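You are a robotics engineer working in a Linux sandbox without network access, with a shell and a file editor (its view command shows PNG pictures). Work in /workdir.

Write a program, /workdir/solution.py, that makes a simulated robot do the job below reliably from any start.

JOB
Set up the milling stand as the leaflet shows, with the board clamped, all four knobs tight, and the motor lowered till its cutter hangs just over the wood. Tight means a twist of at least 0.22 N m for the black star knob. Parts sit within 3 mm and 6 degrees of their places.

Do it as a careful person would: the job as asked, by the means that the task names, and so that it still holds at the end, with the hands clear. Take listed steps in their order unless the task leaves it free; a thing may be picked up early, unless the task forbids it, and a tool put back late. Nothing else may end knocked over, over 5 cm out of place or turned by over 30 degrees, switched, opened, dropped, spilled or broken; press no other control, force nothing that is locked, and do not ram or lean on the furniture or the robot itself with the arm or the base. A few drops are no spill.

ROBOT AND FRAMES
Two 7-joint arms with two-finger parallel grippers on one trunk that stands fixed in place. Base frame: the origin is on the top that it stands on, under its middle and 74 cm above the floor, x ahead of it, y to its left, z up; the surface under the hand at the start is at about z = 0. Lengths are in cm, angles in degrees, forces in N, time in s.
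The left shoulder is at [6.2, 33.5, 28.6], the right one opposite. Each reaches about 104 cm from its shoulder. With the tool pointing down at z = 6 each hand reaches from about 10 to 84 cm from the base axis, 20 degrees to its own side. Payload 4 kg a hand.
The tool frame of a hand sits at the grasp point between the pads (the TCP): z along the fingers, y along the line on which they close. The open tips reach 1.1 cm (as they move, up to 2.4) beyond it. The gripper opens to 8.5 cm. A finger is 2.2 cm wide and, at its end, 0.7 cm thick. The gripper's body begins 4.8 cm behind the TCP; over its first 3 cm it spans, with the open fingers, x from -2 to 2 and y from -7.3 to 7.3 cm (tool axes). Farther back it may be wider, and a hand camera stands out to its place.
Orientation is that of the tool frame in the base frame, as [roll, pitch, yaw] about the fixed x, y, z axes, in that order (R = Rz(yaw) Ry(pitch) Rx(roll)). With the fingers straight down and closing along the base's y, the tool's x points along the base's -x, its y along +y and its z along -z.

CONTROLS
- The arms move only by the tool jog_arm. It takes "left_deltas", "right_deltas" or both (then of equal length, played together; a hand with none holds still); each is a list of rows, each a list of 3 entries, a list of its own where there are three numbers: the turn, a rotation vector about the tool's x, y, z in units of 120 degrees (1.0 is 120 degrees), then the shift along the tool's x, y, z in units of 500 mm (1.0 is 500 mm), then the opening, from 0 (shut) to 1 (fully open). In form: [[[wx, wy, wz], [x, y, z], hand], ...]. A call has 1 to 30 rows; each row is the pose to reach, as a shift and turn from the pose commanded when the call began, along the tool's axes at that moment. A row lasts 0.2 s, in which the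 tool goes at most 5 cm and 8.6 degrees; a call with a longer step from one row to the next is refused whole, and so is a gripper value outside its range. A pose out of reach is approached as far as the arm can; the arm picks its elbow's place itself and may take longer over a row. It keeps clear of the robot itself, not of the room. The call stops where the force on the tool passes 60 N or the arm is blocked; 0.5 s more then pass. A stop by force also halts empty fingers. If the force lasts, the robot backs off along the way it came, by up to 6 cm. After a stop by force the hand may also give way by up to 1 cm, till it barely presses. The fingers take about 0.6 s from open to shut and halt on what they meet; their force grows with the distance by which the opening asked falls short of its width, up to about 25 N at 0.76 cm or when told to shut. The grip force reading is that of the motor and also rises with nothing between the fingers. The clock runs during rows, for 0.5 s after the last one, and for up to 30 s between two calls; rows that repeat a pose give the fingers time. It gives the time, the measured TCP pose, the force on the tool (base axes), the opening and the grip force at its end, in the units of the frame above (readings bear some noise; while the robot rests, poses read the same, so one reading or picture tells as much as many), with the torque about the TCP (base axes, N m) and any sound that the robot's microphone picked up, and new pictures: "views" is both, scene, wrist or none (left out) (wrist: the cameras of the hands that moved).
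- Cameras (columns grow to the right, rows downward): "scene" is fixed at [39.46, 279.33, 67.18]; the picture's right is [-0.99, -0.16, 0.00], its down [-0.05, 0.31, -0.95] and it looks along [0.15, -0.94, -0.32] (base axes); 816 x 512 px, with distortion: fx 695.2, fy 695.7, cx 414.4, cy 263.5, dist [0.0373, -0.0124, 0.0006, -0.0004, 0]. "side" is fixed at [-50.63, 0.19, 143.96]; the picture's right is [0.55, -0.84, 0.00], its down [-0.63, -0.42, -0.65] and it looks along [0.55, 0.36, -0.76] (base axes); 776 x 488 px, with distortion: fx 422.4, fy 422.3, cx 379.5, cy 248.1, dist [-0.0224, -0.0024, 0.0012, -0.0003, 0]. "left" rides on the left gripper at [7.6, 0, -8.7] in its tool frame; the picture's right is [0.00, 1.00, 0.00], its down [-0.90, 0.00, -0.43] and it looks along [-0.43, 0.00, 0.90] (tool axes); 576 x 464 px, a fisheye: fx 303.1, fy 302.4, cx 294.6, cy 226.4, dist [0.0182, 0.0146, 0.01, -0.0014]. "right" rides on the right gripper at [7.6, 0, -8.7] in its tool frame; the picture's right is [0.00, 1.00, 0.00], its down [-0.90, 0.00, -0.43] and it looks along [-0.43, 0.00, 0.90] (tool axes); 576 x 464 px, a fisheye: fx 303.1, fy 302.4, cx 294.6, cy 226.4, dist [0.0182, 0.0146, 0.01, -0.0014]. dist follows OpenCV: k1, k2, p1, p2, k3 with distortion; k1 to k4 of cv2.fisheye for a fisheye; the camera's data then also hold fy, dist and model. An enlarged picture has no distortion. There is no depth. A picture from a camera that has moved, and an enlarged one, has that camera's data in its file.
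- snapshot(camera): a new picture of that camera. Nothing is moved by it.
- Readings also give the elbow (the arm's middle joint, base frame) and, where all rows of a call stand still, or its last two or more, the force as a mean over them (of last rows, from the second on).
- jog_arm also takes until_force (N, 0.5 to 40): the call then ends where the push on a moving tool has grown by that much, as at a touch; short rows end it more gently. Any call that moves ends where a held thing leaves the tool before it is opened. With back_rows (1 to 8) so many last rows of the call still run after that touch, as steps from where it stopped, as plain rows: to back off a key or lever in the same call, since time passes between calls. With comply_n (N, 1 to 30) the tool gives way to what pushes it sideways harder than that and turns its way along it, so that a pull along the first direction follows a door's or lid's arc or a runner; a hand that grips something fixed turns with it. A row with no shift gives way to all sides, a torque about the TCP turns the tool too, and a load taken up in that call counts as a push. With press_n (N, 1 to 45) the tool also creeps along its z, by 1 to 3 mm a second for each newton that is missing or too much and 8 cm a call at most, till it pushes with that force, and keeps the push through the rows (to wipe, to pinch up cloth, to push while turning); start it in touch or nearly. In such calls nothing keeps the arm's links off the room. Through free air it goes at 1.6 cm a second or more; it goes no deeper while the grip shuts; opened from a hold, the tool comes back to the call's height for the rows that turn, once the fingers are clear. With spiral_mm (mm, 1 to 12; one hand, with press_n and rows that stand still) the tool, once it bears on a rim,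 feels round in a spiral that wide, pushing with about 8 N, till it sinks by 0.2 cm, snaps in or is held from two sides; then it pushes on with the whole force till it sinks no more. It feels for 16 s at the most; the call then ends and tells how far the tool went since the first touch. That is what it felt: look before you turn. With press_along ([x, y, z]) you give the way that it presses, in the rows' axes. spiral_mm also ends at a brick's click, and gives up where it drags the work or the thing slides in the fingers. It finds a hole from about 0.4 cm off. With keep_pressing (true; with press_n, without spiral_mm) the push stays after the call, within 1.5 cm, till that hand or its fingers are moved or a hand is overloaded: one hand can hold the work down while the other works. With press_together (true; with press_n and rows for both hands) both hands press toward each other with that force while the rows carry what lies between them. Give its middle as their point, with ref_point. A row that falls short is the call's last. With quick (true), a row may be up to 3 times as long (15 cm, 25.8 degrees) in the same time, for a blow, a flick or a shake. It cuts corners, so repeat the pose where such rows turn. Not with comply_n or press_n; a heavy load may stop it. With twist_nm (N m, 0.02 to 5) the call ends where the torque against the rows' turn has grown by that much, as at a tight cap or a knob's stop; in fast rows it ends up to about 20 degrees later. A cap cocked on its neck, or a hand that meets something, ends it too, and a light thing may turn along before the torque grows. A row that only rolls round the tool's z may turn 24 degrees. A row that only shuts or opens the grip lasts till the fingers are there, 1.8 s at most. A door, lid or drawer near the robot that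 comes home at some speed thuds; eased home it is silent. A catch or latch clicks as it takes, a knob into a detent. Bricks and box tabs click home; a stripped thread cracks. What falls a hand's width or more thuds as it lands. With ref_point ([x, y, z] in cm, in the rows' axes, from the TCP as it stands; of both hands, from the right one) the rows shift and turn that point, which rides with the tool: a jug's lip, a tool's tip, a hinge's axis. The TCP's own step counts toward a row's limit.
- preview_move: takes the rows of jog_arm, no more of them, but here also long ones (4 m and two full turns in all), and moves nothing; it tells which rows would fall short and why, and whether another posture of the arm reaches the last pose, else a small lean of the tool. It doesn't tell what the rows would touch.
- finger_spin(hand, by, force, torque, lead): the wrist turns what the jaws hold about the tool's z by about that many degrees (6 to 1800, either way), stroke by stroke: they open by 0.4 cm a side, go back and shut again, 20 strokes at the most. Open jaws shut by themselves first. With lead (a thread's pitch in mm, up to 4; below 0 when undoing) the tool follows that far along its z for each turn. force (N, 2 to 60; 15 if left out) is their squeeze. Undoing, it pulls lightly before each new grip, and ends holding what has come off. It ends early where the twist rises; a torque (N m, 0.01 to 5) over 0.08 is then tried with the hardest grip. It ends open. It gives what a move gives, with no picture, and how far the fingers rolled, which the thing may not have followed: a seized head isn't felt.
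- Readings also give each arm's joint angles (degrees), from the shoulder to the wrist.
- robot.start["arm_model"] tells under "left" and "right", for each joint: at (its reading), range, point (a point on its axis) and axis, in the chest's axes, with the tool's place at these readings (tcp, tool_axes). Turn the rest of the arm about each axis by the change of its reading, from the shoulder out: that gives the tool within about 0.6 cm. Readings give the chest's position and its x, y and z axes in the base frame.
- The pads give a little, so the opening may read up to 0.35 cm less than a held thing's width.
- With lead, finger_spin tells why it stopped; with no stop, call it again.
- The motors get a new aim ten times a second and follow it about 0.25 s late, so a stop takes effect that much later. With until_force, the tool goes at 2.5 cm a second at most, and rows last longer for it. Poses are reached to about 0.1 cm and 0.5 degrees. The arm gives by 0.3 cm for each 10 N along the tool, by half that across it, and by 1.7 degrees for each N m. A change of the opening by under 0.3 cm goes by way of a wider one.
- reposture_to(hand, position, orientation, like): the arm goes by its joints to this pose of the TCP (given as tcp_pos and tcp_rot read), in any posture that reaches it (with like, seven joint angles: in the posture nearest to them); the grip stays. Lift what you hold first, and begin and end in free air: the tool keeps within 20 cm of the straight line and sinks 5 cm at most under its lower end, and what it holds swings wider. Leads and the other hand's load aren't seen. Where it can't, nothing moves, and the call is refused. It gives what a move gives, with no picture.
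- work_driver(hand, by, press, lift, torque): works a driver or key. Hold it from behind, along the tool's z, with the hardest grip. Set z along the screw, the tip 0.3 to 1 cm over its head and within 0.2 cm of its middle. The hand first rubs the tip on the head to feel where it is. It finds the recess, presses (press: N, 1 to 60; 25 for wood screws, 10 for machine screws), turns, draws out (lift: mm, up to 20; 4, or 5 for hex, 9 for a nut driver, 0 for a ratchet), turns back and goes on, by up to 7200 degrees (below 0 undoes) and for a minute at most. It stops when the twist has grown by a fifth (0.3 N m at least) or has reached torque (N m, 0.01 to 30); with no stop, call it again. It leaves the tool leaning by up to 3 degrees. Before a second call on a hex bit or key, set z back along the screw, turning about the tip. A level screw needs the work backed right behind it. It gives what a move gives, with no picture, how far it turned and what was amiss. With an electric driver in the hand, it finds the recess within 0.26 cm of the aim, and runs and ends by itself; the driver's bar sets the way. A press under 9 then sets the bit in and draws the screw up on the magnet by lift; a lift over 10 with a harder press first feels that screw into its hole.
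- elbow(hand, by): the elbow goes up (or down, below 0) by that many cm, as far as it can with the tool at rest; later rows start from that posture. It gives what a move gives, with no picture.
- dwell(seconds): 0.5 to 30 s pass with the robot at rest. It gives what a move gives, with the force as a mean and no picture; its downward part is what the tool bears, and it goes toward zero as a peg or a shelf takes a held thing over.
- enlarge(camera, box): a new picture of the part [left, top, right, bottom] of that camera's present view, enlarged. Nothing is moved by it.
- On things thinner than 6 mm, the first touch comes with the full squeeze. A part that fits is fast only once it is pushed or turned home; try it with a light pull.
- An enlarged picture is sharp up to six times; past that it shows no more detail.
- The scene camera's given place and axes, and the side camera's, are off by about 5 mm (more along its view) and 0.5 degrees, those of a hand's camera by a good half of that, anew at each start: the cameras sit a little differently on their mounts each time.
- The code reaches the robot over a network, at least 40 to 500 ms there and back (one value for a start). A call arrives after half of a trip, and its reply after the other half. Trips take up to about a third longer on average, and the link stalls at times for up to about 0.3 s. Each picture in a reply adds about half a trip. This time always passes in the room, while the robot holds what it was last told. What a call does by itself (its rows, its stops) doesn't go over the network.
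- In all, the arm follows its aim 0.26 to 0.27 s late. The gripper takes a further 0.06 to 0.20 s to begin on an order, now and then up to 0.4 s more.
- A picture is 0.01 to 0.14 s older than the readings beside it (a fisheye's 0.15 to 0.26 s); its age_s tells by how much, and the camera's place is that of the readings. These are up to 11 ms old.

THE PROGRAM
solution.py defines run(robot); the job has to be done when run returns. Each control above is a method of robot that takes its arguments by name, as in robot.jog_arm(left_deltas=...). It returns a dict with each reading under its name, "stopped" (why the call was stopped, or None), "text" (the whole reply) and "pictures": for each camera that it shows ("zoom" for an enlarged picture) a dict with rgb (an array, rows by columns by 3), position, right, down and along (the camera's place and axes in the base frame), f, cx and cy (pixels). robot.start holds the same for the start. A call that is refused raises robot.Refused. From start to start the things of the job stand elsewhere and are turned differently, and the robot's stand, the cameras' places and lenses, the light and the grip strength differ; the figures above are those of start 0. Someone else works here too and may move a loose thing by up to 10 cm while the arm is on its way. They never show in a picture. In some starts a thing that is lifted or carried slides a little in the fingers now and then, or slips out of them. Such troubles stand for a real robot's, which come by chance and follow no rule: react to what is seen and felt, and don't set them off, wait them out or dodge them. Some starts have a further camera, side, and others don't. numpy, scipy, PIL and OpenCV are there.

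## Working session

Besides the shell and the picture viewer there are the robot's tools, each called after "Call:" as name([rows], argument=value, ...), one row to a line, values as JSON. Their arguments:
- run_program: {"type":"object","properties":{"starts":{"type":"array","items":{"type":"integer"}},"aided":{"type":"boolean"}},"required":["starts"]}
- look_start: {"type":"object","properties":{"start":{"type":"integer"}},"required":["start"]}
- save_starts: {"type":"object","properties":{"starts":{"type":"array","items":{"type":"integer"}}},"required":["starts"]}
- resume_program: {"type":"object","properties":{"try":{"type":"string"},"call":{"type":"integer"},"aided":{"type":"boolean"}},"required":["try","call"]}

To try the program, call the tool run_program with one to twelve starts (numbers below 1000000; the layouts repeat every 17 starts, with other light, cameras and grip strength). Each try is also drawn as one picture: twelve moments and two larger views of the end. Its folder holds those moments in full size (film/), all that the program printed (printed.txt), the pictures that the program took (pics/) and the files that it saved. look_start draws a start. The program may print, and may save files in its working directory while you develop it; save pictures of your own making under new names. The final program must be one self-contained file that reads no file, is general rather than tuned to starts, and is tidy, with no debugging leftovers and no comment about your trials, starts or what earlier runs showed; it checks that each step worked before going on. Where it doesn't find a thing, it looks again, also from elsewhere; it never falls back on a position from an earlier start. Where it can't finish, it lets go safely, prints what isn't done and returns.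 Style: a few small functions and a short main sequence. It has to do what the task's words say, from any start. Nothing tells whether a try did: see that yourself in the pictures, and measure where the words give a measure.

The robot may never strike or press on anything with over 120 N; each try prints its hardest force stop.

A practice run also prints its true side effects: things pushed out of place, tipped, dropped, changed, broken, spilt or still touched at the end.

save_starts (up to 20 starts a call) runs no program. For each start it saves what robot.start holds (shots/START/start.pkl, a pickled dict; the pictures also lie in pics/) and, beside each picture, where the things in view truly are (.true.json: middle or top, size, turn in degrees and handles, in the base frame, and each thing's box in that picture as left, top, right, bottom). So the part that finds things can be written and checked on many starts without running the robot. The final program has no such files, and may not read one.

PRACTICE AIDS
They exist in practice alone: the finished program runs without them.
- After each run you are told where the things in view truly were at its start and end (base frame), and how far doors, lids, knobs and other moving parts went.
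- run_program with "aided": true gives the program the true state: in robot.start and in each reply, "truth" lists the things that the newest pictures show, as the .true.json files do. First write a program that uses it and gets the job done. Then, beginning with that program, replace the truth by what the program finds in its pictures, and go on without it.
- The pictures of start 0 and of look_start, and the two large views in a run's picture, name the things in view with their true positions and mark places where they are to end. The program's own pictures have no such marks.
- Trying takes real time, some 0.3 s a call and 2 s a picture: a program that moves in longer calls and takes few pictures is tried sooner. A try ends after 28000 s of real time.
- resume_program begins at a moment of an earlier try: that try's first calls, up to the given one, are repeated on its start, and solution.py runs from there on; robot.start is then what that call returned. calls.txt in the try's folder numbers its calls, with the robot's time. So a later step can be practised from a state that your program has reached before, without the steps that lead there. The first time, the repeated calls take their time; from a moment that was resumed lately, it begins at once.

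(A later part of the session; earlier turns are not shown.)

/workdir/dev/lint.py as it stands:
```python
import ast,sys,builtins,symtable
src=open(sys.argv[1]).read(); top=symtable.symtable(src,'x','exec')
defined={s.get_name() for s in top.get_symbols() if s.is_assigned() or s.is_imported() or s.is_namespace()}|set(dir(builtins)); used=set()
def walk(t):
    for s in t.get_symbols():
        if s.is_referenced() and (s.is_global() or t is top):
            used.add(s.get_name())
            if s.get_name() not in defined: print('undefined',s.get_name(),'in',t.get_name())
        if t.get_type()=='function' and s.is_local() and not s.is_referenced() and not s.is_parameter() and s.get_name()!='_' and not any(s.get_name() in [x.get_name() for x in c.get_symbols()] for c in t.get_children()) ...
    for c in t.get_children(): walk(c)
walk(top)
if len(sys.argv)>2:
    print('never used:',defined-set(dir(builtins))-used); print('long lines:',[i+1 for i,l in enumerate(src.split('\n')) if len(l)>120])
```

Call:
run_program(starts=[2000,2001,2002,2003,2004,2005,2006,2007,2008,2009,2010,2011], aided=true)

```text
start 2000: the program ran to its end; ended at 2539 s after 618 calls; force stops 0; side effects: none; picture: runs/017_start2000/film.png
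truly, at the start (base frame, cm): orange stop peg middle [43.6, 26.3, 3.1], turned -96.0 degrees; orange stop peg middle [48.1, 25.9, 3.1], turned -96.0 degrees; orange stop peg middle [44.0, 30.9, 3.1], turned -96.0 degrees; orange stop peg middle [48.6, 30.5, 3.1], turned -96.0 degrees; pale packing board middle [34.0, 34.7, 0.9], turned -98.0 degrees; dark hardwood board middle [21.1, 34.9, 1.0], turned -71.0 degrees; black heel post middle [44.5, 35.5, 4.1], turned -96.0 degrees; blue strap clamp middle [46.3, 41.8, 0.6], turned -15.0 degrees; red depth sleeve middle [18.4, -38.2, 3.9], turned -113.0 degrees; black heel post middle [49.1, 35.0, 4.1], turned -96.0 degrees; blue strap clamp middle [33.7, 51.4, 0.6], turned 32.0 degrees; red depth sleeve middle [19.7, -44.6, 3.9], turned -56.0 degrees; motor bridge middle [38.2, -37.0, 0.8], turned -90.0 degrees; milling motor middle [47.7, -28.0, 9.4], turned -106.0 degrees; black star knob middle [17.4, -24.6, 1.2], turned 114.0 degrees; black star knob middle [25.6, -30.2, 1.2], turned 82.0 degrees
truly, at the end (base frame, cm): orange stop peg middle [34.2, 5.0, 2.7], turned -91.0 degrees; orange stop peg middle [26.8, -5.0, 2.7], turned -152.0 degrees; orange stop peg middle [26.7, 5.0, 2.7], turned 165.0 degrees; orange stop peg middle [34.2, -5.0, 2.7], turned 173.0 degrees; pale packing board middle [30.4, 0.0, 2.9], turned 90.0 degrees; dark hardwood board middle [30.5, 0.0, 4.8], turned -90.0 degrees; black heel post middle [30.5, 15.8, 3.7], turned -144.0 degrees; blue strap clamp middle [30.5, 13.2, 6.4], turned 90.0 degrees; red depth sleeve middle [39.7, -7.7, 5.9], turned -71.0 degrees; black heel post middle [30.5, -15.8, 3.7], turned -159.0 degrees; blue strap clamp middle [30.5, -13.2, 6.4], turned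 -90.0 degrees; red depth sleeve middle [21.3, 7.8, 5.9], turned 60.0 degrees; motor bridge middle [30.5, 0.0, 10.6], turned 140.0 degrees; milling motor middle [30.5, 0.1, 14.0], turned -56.0 degrees; black star knob middle [39.7, -7.7, 12.7], turned 120.0 degrees; black star knob middle [21.3, 7.7, 12.7], turned 119.0 degrees
star knob: the star knob slipped out of the fingers
star knob: the fingers missed the star knob
star knob: the star knob slipped out of the fingers
star knob: the star knob slipped out of the fingers
star knob: the fingers missed the star knob
star knob: something is not where it was
star knob: the fingers missed the star knob
star knob: the star knob slipped out of the fingers
star knob: the fingers missed the star knob
star knob: something is not where it was
star knob: the fingers missed the star knob
star knob: the arm was stopped
star knob: something is not where it was
star knob: the fingers missed the star knob
star knob: something is not where it was
star knob: the star knob slipped out of the fingers
wall 3153 cpu 444

start 2001: the program ran to its end; ended at 1600 s after 369 calls; force stops 0; side effects: none; picture: runs/017_start2001/film.png
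truly, at the start (base frame, cm): orange stop peg middle [44.7, 25.0, 3.1], turned -92.0 degrees; orange stop peg middle [49.3, 24.9, 3.1], turned -92.0 degrees; orange stop peg middle [44.8, 29.6, 3.1], turned -92.0 degrees; orange stop peg middle [49.4, 29.5, 3.1], turned -92.0 degrees; pale packing board middle [32.9, 38.9, 0.9], turned -86.0 degrees; dark hardwood board middle [16.0, 33.7, 1.0], turned -88.0 degrees; black heel post middle [44.9, 34.2, 4.1], turned -92.0 degrees; blue strap clamp middle [46.1, 41.2, 0.6], turned -3.0 degrees; red depth sleeve middle [23.2, -40.5, 3.9], turned -69.0 degrees; black heel post middle [49.5, 34.1, 4.1], turned -92.0 degrees; blue strap clamp middle [46.9, 50.8, 0.6], turned 10.0 degrees; red depth sleeve middle [21.4, -45.8, 3.9], turned -120.0 degrees; motor bridge middle [38.8, -37.8, 0.8], turned -92.0 degrees; milling motor middle [48.9, -32.6, 9.4], turned -68.0 degrees; black star knob middle [10.5, -14.0, 1.2], turned 94.0 degrees; black star knob middle [20.5, -26.4, 1.2], turned 116.0 degrees
truly, at the end (base frame, cm): orange stop peg middle [34.2, -5.0, 2.7], turned -117.0 degrees; orange stop peg middle [34.2, 5.0, 2.7], turned -137.0 degrees; orange stop peg middle [26.8, 5.0, 2.7], turned -105.0 degrees; orange stop peg middle [26.8, -5.0, 2.7], turned -175.0 degrees; pale packing board middle [30.6, -0.1, 2.9], turned 90.0 degrees; dark hardwood board middle [30.5, 0.2, 4.8], turned -90.0 degrees; black heel post middle [30.5, 15.8, 3.7], turned -157.0 degrees; blue strap clamp middle [30.5, 13.2, 6.4], turned 90.0 degrees; red depth sleeve middle [39.7, -7.7, 5.9], turned -18.0 degrees; black heel post middle [30.5, -15.8, 3.7], turned -158.0 degrees; blue strap clamp middle [30.6, -13.2, 6.4],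 turned -90.0 degrees; red depth sleeve middle [21.3, 7.7, 5.9], turned 0.0 degrees; motor bridge middle [30.5, 0.0, 10.6], turned 140.0 degrees; milling motor middle [30.5, 0.1, 14.0], turned -16.0 degrees; black star knob middle [30.5, -12.2, 8.2], turned 75.0 degrees; black star knob middle [39.7, -7.7, 12.7], turned 120.0 degrees
star knob: the star knob does not sit right
wall 1919 cpu 98

start 2002: the program ran to its end; ended at 1606 s after 388 calls; force stops 0; side effects: none; picture: runs/017_start2002/film.png
truly, at the start (base frame, cm): orange stop peg middle [44.5, 45.1, 3.1], turned -81.0 degrees; orange stop peg middle [49.1, 45.8, 3.1], turned -81.0 degrees; orange stop peg middle [43.8, 49.7, 3.1], turned -81.0 degrees; orange stop peg middle [48.4, 50.3, 3.1], turned -81.0 degrees; pale packing board middle [32.8, 57.3, 0.9], turned -96.0 degrees; dark hardwood board middle [14.5, 52.5, 1.0], turned -110.0 degrees; black heel post middle [43.1, 54.2, 4.1], turned -81.0 degrees; blue strap clamp middle [54.3, 61.6, 0.6], turned -17.0 degrees; red depth sleeve middle [11.8, -9.2, 3.9], turned -58.0 degrees; black heel post middle [47.7, 54.9, 4.1], turned -81.0 degrees; blue strap clamp middle [44.4, 64.4, 0.6], turned -30.0 degrees; red depth sleeve middle [27.4, -25.0, 3.9], turned -125.0 degrees; motor bridge middle [40.8, -15.4, 0.8], turned -86.0 degrees; milling motor middle [50.9, -7.3, 9.4], turned -85.0 degrees; black star knob middle [13.5, 2.1, 1.2], turned 99.0 degrees; black star knob middle [20.8, -4.3, 1.2], turned 57.0 degrees
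truly, at the end (base frame, cm): orange stop peg middle [26.8, 25.0, 2.7], turned -107.0 degrees; orange stop peg middle [26.8, 15.0, 2.7], turned -139.0 degrees; orange stop peg middle [34.2, 25.0, 2.7], turned -144.0 degrees; orange stop peg middle [34.2, 15.0, 2.7], turned -159.0 degrees; pale packing board middle [30.5, 19.9, 2.9], turned 90.0 degrees; dark hardwood board middle [30.5, 20.0, 4.8], turned -90.0 degrees; black heel post middle [30.5, 35.8, 3.7], turned -146.0 degrees; blue strap clamp middle [30.6, 6.9, 6.4], turned -90.0 degrees; red depth sleeve middle [21.3, 27.7, 5.9], turned 0.0 degrees; black heel post middle [30.5, 4.2, 3.7], turned -153.0 degrees; blue strap clamp middle [30.4, 33.2, 6.4], turned 90.0 degrees; red depth sleeve middle [39.6, 12.3, 5.9], turned -87.0 degrees; motor bridge middle [30.5, 20.0, 10.6], turned -40.0 degrees; milling motor middle [30.5, 19.9, 14.0], turned -52.0 degrees; black star knob middle [39.7, 12.3, 12.7], turned 60.0 degrees; black star knob middle [30.5, 32.2, 8.2], turned 70.0 degrees
hardwood board: the hardwood board does not sit right
star knob: the star knob does not sit right
motor bridge: the fingers met something
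motor bridge: something is not where it was
wall 2051 cpu 120

start 2003: the program ran to its end; ended at 1729 s after 452 calls; force stops 0; side effects: none; picture: runs/017_start2003/film.png
truly, at the start (base frame, cm): orange stop peg middle [48.2, 6.0, 3.1], turned -80.0 degrees; orange stop peg middle [52.7, 6.8, 3.1], turned -80.0 degrees; orange stop peg middle [47.4, 10.5, 3.1], turned -80.0 degrees; orange stop peg middle [51.9, 11.3, 3.1], turned -80.0 degrees; pale packing board middle [34.3, 15.2, 0.9], turned -94.0 degrees; dark hardwood board middle [14.2, 2.9, 1.0], turned -90.0 degrees; black heel post middle [46.6, 15.1, 4.1], turned -80.0 degrees; blue strap clamp middle [46.0, 21.6, 0.6], turned 2.0 degrees; red depth sleeve middle [22.4, -60.9, 3.9], turned -60.0 degrees; black heel post middle [51.1, 15.9, 4.1], turned -80.0 degrees; blue strap clamp middle [38.4, 32.2, 0.6], turned 28.0 degrees; red depth sleeve middle [28.2, -72.0, 3.9], turned -115.0 degrees; motor bridge middle [38.2, -57.0, 0.8], turned -90.0 degrees; milling motor middle [47.7, -51.8, 9.4], turned -105.0 degrees; black star knob middle [13.9, -43.4, 1.2], turned 74.0 degrees; black star knob middle [17.5, -52.7, 1.2], turned 119.0 degrees
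truly, at the end (base frame, cm): orange stop peg middle [34.2, -25.0, 2.7], turned -109.0 degrees; orange stop peg middle [26.8, -15.0, 2.7], turned -132.0 degrees; orange stop peg middle [34.2, -15.0, 2.7], turned -105.0 degrees; orange stop peg middle [26.8, -25.0, 2.7], turned 161.0 degrees; pale packing board middle [30.5, -19.9, 2.9], turned -90.0 degrees; dark hardwood board middle [30.4, -19.9, 4.8], turned -90.0 degrees; black heel post middle [30.5, -35.8, 3.7], turned 174.0 degrees; blue strap clamp middle [30.4, -33.2, 6.4], turned -90.0 degrees; red depth sleeve middle [39.7, -27.7, 5.9], turned 16.0 degrees; black heel post middle [30.5, -4.2, 3.7], turned -116.0 degrees; blue strap clamp middle [30.6, -6.8, 6.4], turned 90.0 degrees; red depth sleeve middle [21.3, -12.3, 5.9], turned 13.0 degrees; motor bridge middle [30.5, -20.0, 10.6], turned -40.0 degrees; milling motor middle [30.6, -20.0, 14.0], turned -57.0 degrees; black star knob middle [39.7, -27.7, 12.7], turned 120.0 degrees; black star knob middle [21.3, -12.3, 12.7], turned -120.0 degrees
stop peg: something is not where it was
hardwood board: the hardwood board does not sit right
star knob: the star knob does not sit right
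star knob: the star knob is stuck
star knob: the star knob is stuck
wall 2187 cpu 132

start 2004: the program ran to its end; ended at 1611 s after 394 calls; force stops 0; side effects: none; picture: runs/017_start2004/film.png
truly, at the start (base frame, cm): orange stop peg middle [41.6, 23.4, 3.1], turned -93.0 degrees; orange stop peg middle [46.2, 23.2, 3.1], turned -93.0 degrees; orange stop peg middle [41.8, 28.0, 3.1], turned -93.0 degrees; orange stop peg middle [46.4, 27.7, 3.1], turned -93.0 degrees; pale packing board middle [34.0, 35.8, 0.9], turned -83.0 degrees; dark hardwood board middle [25.2, 39.9, 1.0], turned -90.0 degrees; black heel post middle [42.1, 32.6, 4.1], turned -93.0 degrees; blue strap clamp middle [53.3, 42.2, 0.6], turned 11.0 degrees; red depth sleeve middle [27.5, -38.9, 3.9], turned -127.0 degrees; black heel post middle [46.7, 32.3, 4.1], turned -93.0 degrees; blue strap clamp middle [41.7, 50.8, 0.6], turned -3.0 degrees; red depth sleeve middle [14.5, -36.5, 3.9], turned -73.0 degrees; motor bridge middle [41.8, -37.8, 0.8], turned -86.0 degrees; milling motor middle [52.0, -29.3, 9.4], turned -78.0 degrees; black star knob middle [13.6, -24.9, 1.2], turned 64.0 degrees; black star knob middle [21.0, -36.1, 1.2], turned 120.0 degrees
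truly, at the end (base frame, cm): orange stop peg middle [34.3, 5.0, 2.7], turned -101.0 degrees; orange stop peg middle [34.3, -5.0, 2.7], turned -121.0 degrees; orange stop peg middle [26.8, 5.0, 2.7], turned -112.0 degrees; orange stop peg middle [26.8, -5.0, 2.7], turned -115.0 degrees; pale packing board middle [30.5, 0.1, 2.9], turned -90.0 degrees; dark hardwood board middle [30.6, 0.0, 4.8], turned -90.0 degrees; black heel post middle [30.5, 15.8, 3.7], turned -144.0 degrees; blue strap clamp middle [30.4, -13.2, 6.4], turned -90.0 degrees; red depth sleeve middle [21.3, 7.8, 5.9], turned -35.0 degrees; black heel post middle [30.5, -15.8, 3.7], turned -149.0 degrees; blue strap clamp middle [30.4, 13.2, 6.4], turned 90.0 degrees; red depth sleeve middle [39.7, -7.7, 5.9], turned -16.0 degrees; motor bridge middle [30.5, 0.0, 10.6], turned 140.0 degrees; milling motor middle [30.5, 0.1, 14.0], turned -31.0 degrees; black star knob middle [39.7, -7.7, 12.7], turned 60.0 degrees; black star knob middle [21.3, 7.7, 12.7], turned 180.0 degrees
packing board: the packing board does not sit right
star knob: the star knob does not sit right
wall 2036 cpu 107

start 2005: the program ran to its end; ended at 1657 s after 378 calls; force stops 0; side effects: none; picture: runs/017_start2005/film.png
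truly, at the start (base frame, cm): orange stop peg middle [41.8, 47.0, 3.1], turned -90.0 degrees; orange stop peg middle [46.4, 47.0, 3.1], turned -90.0 degrees; orange stop peg middle [41.7, 51.6, 3.1], turned -90.0 degrees; orange stop peg middle [46.3, 51.6, 3.1], turned -90.0 degrees; pale packing board middle [34.3, 54.8, 0.9], turned -93.0 degrees; dark hardwood board middle [18.3, 57.4, 1.0], turned -129.0 degrees; black heel post middle [41.7, 56.2, 4.1], turned -90.0 degrees; blue strap clamp middle [48.9, 62.2, 0.6], turned -6.0 degrees; red depth sleeve middle [29.8, -25.0, 3.9], turned -120.0 degrees; black heel post middle [46.3, 56.2, 4.1], turned -90.0 degrees; blue strap clamp middle [50.6, 70.3, 0.6], turned -16.0 degrees; red depth sleeve middle [25.2, -31.8, 3.9], turned -96.0 degrees; motor bridge middle [39.4, -18.9, 0.8], turned -85.0 degrees; milling motor middle [50.8, -9.1, 9.4], turned -54.0 degrees; black star knob middle [18.1, -6.5, 1.2], turned 70.0 degrees; black star knob middle [11.2, 0.9, 1.2], turned 90.0 degrees
truly, at the end (base frame, cm): orange stop peg middle [26.8, 25.0, 2.7], turned -134.0 degrees; orange stop peg middle [26.8, 15.0, 2.7], turned -154.0 degrees; orange stop peg middle [34.2, 25.0, 2.7], turned -146.0 degrees; orange stop peg middle [34.2, 15.0, 2.7], turned -159.0 degrees; pale packing board middle [30.4, 20.3, 2.9], turned 90.0 degrees; dark hardwood board middle [30.4, 20.1, 4.8], turned -90.0 degrees; black heel post middle [30.5, 35.8, 3.7], turned -171.0 degrees; blue strap clamp middle [30.4, 33.2, 6.4], turned 89.0 degrees; red depth sleeve middle [21.3, 27.7, 5.9], turned -168.0 degrees; black heel post middle [30.5, 4.2, 3.7], turned -178.0 degrees; blue strap clamp middle [30.4, 6.8, 6.4], turned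 -90.0 degrees; red depth sleeve middle [39.7, 12.3, 5.9], turned -50.0 degrees; motor bridge middle [30.5, 20.0, 10.6], turned -40.0 degrees; milling motor middle [30.5, 20.1, 14.0], turned -19.0 degrees; black star knob middle [21.3, 27.7, 12.7], turned 60.0 degrees; black star knob middle [39.7, 12.3, 12.7], turned 120.0 degrees
strap clamp: the fingers missed the strap clamp
strap clamp: something is not where it was
star knob: the star knob does not sit right
wall 2113 cpu 122

start 2006: the program ran to its end; ended at 1943 s after 410 calls; force stops 0; side effects: none; picture: runs/017_start2006/film.png
truly, at the start (base frame, cm): orange stop peg middle [45.2, 46.3, 3.1], turned -95.0 degrees; orange stop peg middle [49.8, 45.8, 3.1], turned -95.0 degrees; orange stop peg middle [45.6, 50.8, 3.1], turned -95.0 degrees; orange stop peg middle [50.2, 50.4, 3.1], turned -95.0 degrees; pale packing board middle [35.8, 54.4, 0.9], turned -96.0 degrees; dark hardwood board middle [18.7, 47.8, 1.0], turned -129.0 degrees; black heel post middle [46.0, 55.4, 4.1], turned -95.0 degrees; blue strap clamp middle [48.2, 62.0, 0.6], turned -8.0 degrees; red depth sleeve middle [33.8, -21.8, 3.9], turned -107.0 degrees; black heel post middle [50.6, 55.0, 4.1], turned -95.0 degrees; blue strap clamp middle [50.7, 68.0, 0.6], turned -20.0 degrees; red depth sleeve middle [28.8, -30.8, 3.9], turned -95.0 degrees; motor bridge middle [40.6, -20.5, 0.8], turned -89.0 degrees; milling motor middle [49.9, -6.6, 9.4], turned -90.0 degrees; black star knob middle [9.9, 3.1, 1.2], turned 90.0 degrees; black star knob middle [18.7, -4.5, 1.2], turned 121.0 degrees
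truly, at the end (base frame, cm): orange stop peg middle [26.8, 25.0, 2.7], turned -138.0 degrees; orange stop peg middle [26.8, 15.0, 2.7], turned -165.0 degrees; orange stop peg middle [34.2, 25.0, 2.7], turned -141.0 degrees; orange stop peg middle [34.2, 15.0, 2.7], turned -159.0 degrees; pale packing board middle [30.5, 20.0, 2.9], turned 90.0 degrees; dark hardwood board middle [30.6, 19.9, 4.8], turned -90.0 degrees; black heel post middle [30.5, 35.8, 3.7], turned -62.0 degrees; blue strap clamp middle [30.5, 6.7, 6.4], turned -90.0 degrees; red depth sleeve middle [21.3, 27.7, 5.9], turned 31.0 degrees; black heel post middle [30.5, 4.2, 3.7], turned -159.0 degrees; blue strap clamp middle [30.6, 33.2, 6.4], turned 90.0 degrees; red depth sleeve middle [39.7, 12.3, 5.9], turned -63.0 degrees; motor bridge middle [30.5, 20.0, 10.6], turned -40.0 degrees; milling motor middle [30.5, 20.0, 14.0], turned 118.0 degrees; black star knob middle [39.7, 12.3, 12.7], turned 120.0 degrees; black star knob middle [21.3, 27.7, 12.7], turned 120.0 degrees
star knob: the star knob does not sit right
milling motor: the milling motor does not go in
milling motor: something is not where it was
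wall 2367 cpu 180

start 2007: the program ran to its end; ended at 1672 s after 390 calls; force stops 0; side effects: none; picture: runs/017_start2007/film.png
truly, at the start (base frame, cm): orange stop peg middle [49.2, 45.4, 3.1], turned -92.0 degrees; orange stop peg middle [53.8, 45.2, 3.1], turned -92.0 degrees; orange stop peg middle [49.3, 50.0, 3.1], turned -92.0 degrees; orange stop peg middle [53.9, 49.8, 3.1], turned -92.0 degrees; pale packing board middle [32.8, 53.2, 0.9], turned -93.0 degrees; dark hardwood board middle [15.4, 55.0, 1.0], turned -108.0 degrees; black heel post middle [49.5, 54.6, 4.1], turned -92.0 degrees; blue strap clamp middle [52.2, 61.8, 0.6], turned -12.0 degrees; red depth sleeve middle [24.1, -21.3, 3.9], turned -119.0 degrees; black heel post middle [54.1, 54.4, 4.1], turned -92.0 degrees; blue strap clamp middle [38.8, 72.3, 0.6], turned 6.0 degrees; red depth sleeve middle [32.5, -21.7, 3.9], turned -75.0 degrees; motor bridge middle [41.9, -19.5, 0.8], turned -90.0 degrees; milling motor middle [54.5, -8.5, 9.4], turned -119.0 degrees; black star knob middle [17.0, -5.6, 1.2], turned 97.0 degrees; black star knob middle [23.9, -8.2, 1.2], turned 90.0 degrees
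truly, at the end (base frame, cm): orange stop peg middle [34.3, 25.0, 2.7], turned 124.0 degrees; orange stop peg middle [26.8, 25.0, 2.7], turned 177.0 degrees; orange stop peg middle [34.2, 15.0, 2.7], turned -158.0 degrees; orange stop peg middle [26.8, 15.0, 2.7], turned -180.0 degrees; pale packing board middle [30.5, 20.2, 2.9], turned 90.0 degrees; dark hardwood board middle [30.5, 20.1, 4.8], turned -90.0 degrees; black heel post middle [30.5, 35.8, 3.7], turned -169.0 degrees; blue strap clamp middle [30.5, 6.9, 6.4], turned -91.0 degrees; red depth sleeve middle [21.3, 27.8, 5.9], turned -121.0 degrees; black heel post middle [30.5, 4.2, 3.7], turned -178.0 degrees; blue strap clamp middle [30.5, 33.1, 6.4], turned 90.0 degrees; red depth sleeve middle [39.7, 12.3, 5.9], turned -42.0 degrees; motor bridge middle [30.5, 20.0, 10.6], turned -40.0 degrees; milling motor middle [30.5, 20.0, 14.0], turned -79.0 degrees; black star knob middle [39.7, 12.3, 12.7], turned 91.0 degrees; black star knob middle [21.3, 27.7, 12.7], turned 121.0 degrees
hardwood board: the hardwood board slipped out of the fingers
strap clamp: the strap clamp slipped out of the fingers
wall 2096 cpu 131

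start 2008: the program ran to its end; ended at 55 s after 12 calls; force stops 0; side effects: none; picture: runs/017_start2008/film.png
truly, at the start (base frame, cm): orange stop peg middle [46.1, 36.6, 3.1], turned -90.0 degrees; orange stop peg middle [50.7, 36.6, 3.1], turned -90.0 degrees; orange stop peg middle [46.1, 41.2, 3.1], turned -90.0 degrees; orange stop peg middle [50.7, 41.2, 3.1], turned -90.0 degrees; pale packing board middle [35.2, 45.7, 0.9], turned -97.0 degrees; dark hardwood board middle [18.6, 45.6, 1.0], turned -81.0 degrees; black heel post middle [46.1, 45.8, 4.1], turned -90.0 degrees; blue strap clamp middle [51.0, 51.8, 0.6], turned -10.0 degrees; red depth sleeve middle [13.0, -25.9, 3.9], turned -111.0 degrees; black heel post middle [50.7, 45.8, 4.1], turned -90.0 degrees; blue strap clamp middle [50.3, 59.3, 0.6], turned -4.0 degrees; red depth sleeve middle [26.0, -31.1, 3.9], turned -52.0 degrees; motor bridge middle [37.8, -28.7, 0.8], turned -91.0 degrees; milling motor middle [47.8, -19.8, 9.4], turned -100.0 degrees; black star knob middle [21.9, -16.8, 1.2], turned 104.0 degrees; black star knob middle [25.7, -23.8, 1.2], turned 86.0 degrees
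truly, at the end (base frame, cm): orange stop peg middle [46.1, 36.6, 3.1], turned -90.0 degrees; orange stop peg middle [50.7, 36.6, 3.1], turned -90.0 degrees; orange stop peg middle [46.1, 41.2, 3.1], turned -90.0 degrees; orange stop peg middle [50.7, 41.2, 3.1], turned -90.0 degrees; pale packing board middle [35.2, 45.7, 0.9], turned -97.0 degrees; dark hardwood board middle [18.6, 45.6, 1.0], turned -81.0 degrees; black heel post middle [46.1, 45.8, 4.1], turned -90.0 degrees; blue strap clamp middle [51.0, 51.8, 0.6], turned -10.0 degrees; red depth sleeve middle [13.0, -25.9, 3.9], turned -111.0 degrees; black heel post middle [50.7, 45.8, 4.1], turned -90.0 degrees; blue strap clamp middle [50.3, 59.3, 0.6], turned -4.0 degrees; red depth sleeve middle [26.0, -31.1, 3.9], turned -52.0 degrees; motor bridge middle [37.8, -28.7, 0.8], turned -91.0 degrees; milling motor middle [47.8, -19.8, 9.4], turned -100.0 degrees; black star knob middle [21.9, -16.8, 1.2], turned 104.0 degrees; black star knob middle [25.7, -23.8, 1.2], turned 86.0 degrees
Stopped: the base plate is not to be seen. Not done: stop peg, stop peg, stop peg, stop peg, packing board, hardwood board, heel post, heel post, strap clamp, strap clamp, star knob, star knob, depth sleeve, depth sleeve, motor bridge, star knob, star knob, milling motor
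wall 67 cpu 20

start 2009: the program ran to its end; ended at 1572 s after 372 calls; force stops 0; side effects: none; picture: runs/017_start2009/film.png
truly, at the start (base frame, cm): orange stop peg middle [43.0, 5.2, 3.1], turned -88.0 degrees; orange stop peg middle [47.6, 5.3, 3.1], turned -88.0 degrees; orange stop peg middle [42.9, 9.8, 3.1], turned -88.0 degrees; orange stop peg middle [47.5, 9.9, 3.1], turned -88.0 degrees; pale packing board middle [32.3, 13.7, 0.9], turned -91.0 degrees; dark hardwood board middle [18.2, 4.3, 1.0], turned -118.0 degrees; black heel post middle [42.8, 14.4, 4.1], turned -88.0 degrees; blue strap clamp middle [56.6, 15.3, 0.6], turned -8.0 degrees; red depth sleeve middle [14.6, -54.6, 3.9], turned -84.0 degrees; black heel post middle [47.4, 14.5, 4.1], turned -88.0 degrees; blue strap clamp middle [52.9, 23.6, 0.6], turned 20.0 degrees; red depth sleeve middle [15.0, -60.9, 3.9], turned -61.0 degrees; motor bridge middle [39.0, -57.0, 0.8], turned -92.0 degrees; milling motor middle [48.9, -51.7, 9.4], turned -106.0 degrees; black star knob middle [16.7, -45.7, 1.2], turned 120.0 degrees; black star knob middle [23.3, -55.5, 1.2], turned 118.0 degrees
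truly, at the end (base frame, cm): orange stop peg middle [26.8, -25.0, 2.7], turned -124.0 degrees; orange stop peg middle [34.2, -25.0, 2.7], turned -112.0 degrees; orange stop peg middle [26.8, -15.0, 2.7], turned -104.0 degrees; orange stop peg middle [34.2, -15.0, 2.7], turned -110.0 degrees; pale packing board middle [30.4, -20.1, 2.9], turned -90.0 degrees; dark hardwood board middle [30.5, -20.0, 4.8], turned -90.0 degrees; black heel post middle [30.5, -35.8, 3.7], turned -99.0 degrees; blue strap clamp middle [30.5, -33.2, 6.4], turned -91.0 degrees; red depth sleeve middle [39.7, -27.7, 5.9], turned 8.0 degrees; black heel post middle [30.5, -4.2, 3.7], turned -119.0 degrees; blue strap clamp middle [30.5, -6.9, 6.4], turned 90.0 degrees; red depth sleeve middle [21.3, -12.3, 5.9], turned 67.0 degrees; motor bridge middle [30.5, -20.0, 10.6], turned -40.0 degrees; milling motor middle [30.6, -19.9, 14.0], turned -54.0 degrees; black star knob middle [39.7, -27.7, 12.7], turned -180.0 degrees; black star knob middle [30.5, -7.8, 8.2], turned -166.0 degrees
packing board: the fingers met something
packing board: something is not where it was
wall 1948 cpu 102

start 2010: the program ran to its end; ended at 1947 s after 534 calls; force stops 0; side effects: none; picture: runs/017_start2010/film.png
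truly, at the start (base frame, cm): orange stop peg middle [45.7, 15.5, 3.1], turned -95.0 degrees; orange stop peg middle [50.3, 15.1, 3.1], turned -95.0 degrees; orange stop peg middle [46.0, 20.1, 3.1], turned -95.0 degrees; orange stop peg middle [50.6, 19.7, 3.1], turned -95.0 degrees; pale packing board middle [32.3, 24.7, 0.9], turned -88.0 degrees; dark hardwood board middle [15.1, 16.0, 1.0], turned -95.0 degrees; black heel post middle [46.4, 24.7, 4.1], turned -95.0 degrees; blue strap clamp middle [45.1, 30.6, 0.6], turned 4.0 degrees; red depth sleeve middle [33.0, -49.2, 3.9], turned -86.0 degrees; black heel post middle [51.0, 24.3, 4.1], turned -95.0 degrees; blue strap clamp middle [52.2, 38.0, 0.6], turned 31.0 degrees; red depth sleeve middle [22.7, -58.2, 3.9], turned -83.0 degrees; motor bridge middle [41.4, -48.1, 0.8], turned -89.0 degrees; milling motor middle [52.4, -39.9, 9.4], turned -96.0 degrees; black star knob middle [13.4, -24.2, 1.2], turned 58.0 degrees; black star knob middle [15.9, -40.7, 1.2], turned 114.0 degrees
truly, at the end (base frame, cm): orange stop peg middle [34.2, -15.0, 2.7], turned -102.0 degrees; orange stop peg middle [34.2, -5.0, 2.7], turned -162.0 degrees; orange stop peg middle [26.8, -5.0, 2.7], turned -106.0 degrees; orange stop peg middle [26.8, -15.0, 2.7], turned -111.0 degrees; pale packing board middle [30.5, -10.0, 2.9], turned -90.0 degrees; dark hardwood board middle [30.5, -9.9, 4.8], turned -90.0 degrees; black heel post middle [30.5, 5.8, 3.7], turned -143.0 degrees; blue strap clamp middle [30.5, 3.2, 6.4], turned 90.0 degrees; red depth sleeve middle [21.3, -2.3, 5.9], turned 12.0 degrees; black heel post middle [30.5, -25.8, 3.7], turned -146.0 degrees; blue strap clamp middle [30.5, -23.2, 6.4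], turned -93.0 degrees; red depth sleeve middle [39.7, -17.7, 5.9], turned 7.0 degrees; motor bridge middle [30.5, -10.0, 10.6], turned -40.0 degrees; milling motor middle [30.5, -10.0, 14.0], turned -139.0 degrees; black star knob middle [39.7, -17.7, 12.7], turned -60.0 degrees; black star knob middle [21.3, -2.3, 12.7], turned -180.0 degrees
star knob: the star knob does not sit right
star knob: something is not where it was
milling motor: the milling motor does not go in
milling motor: something is not where it was
milling motor: the milling motor slipped out of the fingers
wall 2378 cpu 197

start 2011: the program ran to its end; ended at 1744 s after 432 calls; force stops 0; side effects: none; picture: runs/017_start2011/film.png
truly, at the start (base frame, cm): orange stop peg middle [43.5, 45.9, 3.1], turned -92.0 degrees; orange stop peg middle [48.1, 45.8, 3.1], turned -92.0 degrees; orange stop peg middle [43.7, 50.5, 3.1], turned -92.0 degrees; orange stop peg middle [48.3, 50.4, 3.1], turned -92.0 degrees; pale packing board middle [34.3, 56.5, 0.9], turned -95.0 degrees; dark hardwood board middle [18.2, 53.9, 1.0], turned -114.0 degrees; black heel post middle [43.8, 55.1, 4.1], turned -92.0 degrees; blue strap clamp middle [46.0, 61.5, 0.6], turned -3.0 degrees; red depth sleeve middle [17.7, -10.5, 3.9], turned -126.0 degrees; black heel post middle [48.4, 55.0, 4.1], turned -92.0 degrees; blue strap clamp middle [56.2, 64.7, 0.6], turned 13.0 degrees; red depth sleeve middle [25.0, -20.6, 3.9], turned -76.0 degrees; motor bridge middle [38.2, -17.0, 0.8], turned -90.0 degrees; milling motor middle [47.9, -10.1, 9.4], turned -85.0 degrees; black star knob middle [16.0, 1.4, 1.2], turned 86.0 degrees; black star knob middle [25.1, -11.6, 1.2], turned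 74.0 degrees
truly, at the end (base frame, cm): orange stop peg middle [26.7, 25.0, 2.7], turned -123.0 degrees; orange stop peg middle [26.7, 15.0, 2.7], turned -155.0 degrees; orange stop peg middle [34.2, 25.0, 2.7], turned -173.0 degrees; orange stop peg middle [34.2, 15.0, 2.7], turned -163.0 degrees; pale packing board middle [30.4, 20.1, 2.9], turned 90.0 degrees; dark hardwood board middle [30.4, 20.2, 4.8], turned -90.0 degrees; black heel post middle [30.5, 35.8, 3.7], turned -143.0 degrees; blue strap clamp middle [30.5, 33.2, 6.4], turned 90.0 degrees; red depth sleeve middle [21.3, 27.7, 5.9], turned -71.0 degrees; black heel post middle [30.5, 4.2, 3.7], turned -171.0 degrees; blue strap clamp middle [30.4, 6.9, 6.4], turned -90.0 degrees; red depth sleeve middle [39.7, 12.3, 5.9], turned -45.0 degrees; motor bridge middle [30.5, 20.0, 10.6], turned -40.0 degrees; milling motor middle [30.5, 20.1, 14.0], turned -54.0 degrees; black star knob middle [39.7, 12.3, 12.7], turned 121.0 degrees; black star knob middle [30.5, 32.2, 8.2], turned 43.0 degrees
stop peg: something is not where it was
hardwood board: the hardwood board slipped out of the fingers
heel post: the heel post slipped out of the fingers
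star knob: the star knob does not sit right
motor bridge: something is not where it was
star knob: the fingers missed the star knob
star knob: something is not where it was
wall 2192 cpu 175
```

```bash
cd /workdir/dev; ls; wc -l src/*; cat build.sh; ls ../runs | tail -15
```

```text
ba.py
brief.py
build.sh
cases.py
col.py
collect.pkl
collect.py
crop.py
dbg.py
dropset.pkl
dropviews.py
eR0.npy
ed.py
ev.pkl
ev.py
evall.pkl
ex.sh
fails.py
feat.py
feat2.py
geo.py
hook.py
kn.py
lg.sh
lib0.py
lib1.py
lint.py
m1.py
m2.py
mc.py
mc2.py
meas.py
mkset.py
off.py
pan.py
pix.pkl
plate0.pkl
pn.pkl
sheet.py
sol.py
src
src_v14
src_v15
src_v16
steps.py
stock1.pkl
stock10.pkl
stock11.pkl
stock12.pkl
stock2.pkl
stock3.pkl
stock4.pkl
stock5.pkl
stock6.pkl
stock7.pkl
stock8.pkl
stock9.pkl
t1.py
t10.py
t11.py
t12.py
t13.py
t14.py
t15.py
t16.py
t17.py
t18.py
t19.py
t2.py
t20.py
t21.py
t22.py
t3.py
t30.py
t31.py
t32.py
t33.py
t34.py
t35.py
t36.py
t4.py
t40.py
t41.py
t42.py
t43.py
t44.py
t45.py
t46.py
t47.py
t5.py
t6.py
t7.py
t8.py
t9.py
tru.py
x_drop.py
x_knob.py
  136 src/1_geometry.py
  175 src/2_parts.py
  273 src/3_vision.py
  165 src/4_hand.py
  157 src/5_bench.py
   93 src/6_plan.py
  169 src/7_task.py
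   11 src/9_main.py
 1179 total
#!/bin/bash
cd /workdir/dev; cat src/*.py > sol.py
if [ "$1" = clean ]; then cp sol.py ../solution.py; else cat sol.py hook.py $1 > ../solution.py; fi
python3 lint.py ../solution.py; python3 -c "import ast;ast.parse(open('/workdir/solution.py').read())"; wc -l sol.py
016_start21
016_start28
016_start7
017_start2000
017_start2001
017_start2002
017_start2003
017_start2004
017_start2005
017_start2006
017_start2007
017_start2008
017_start2009
017_start2010
017_start2011
```

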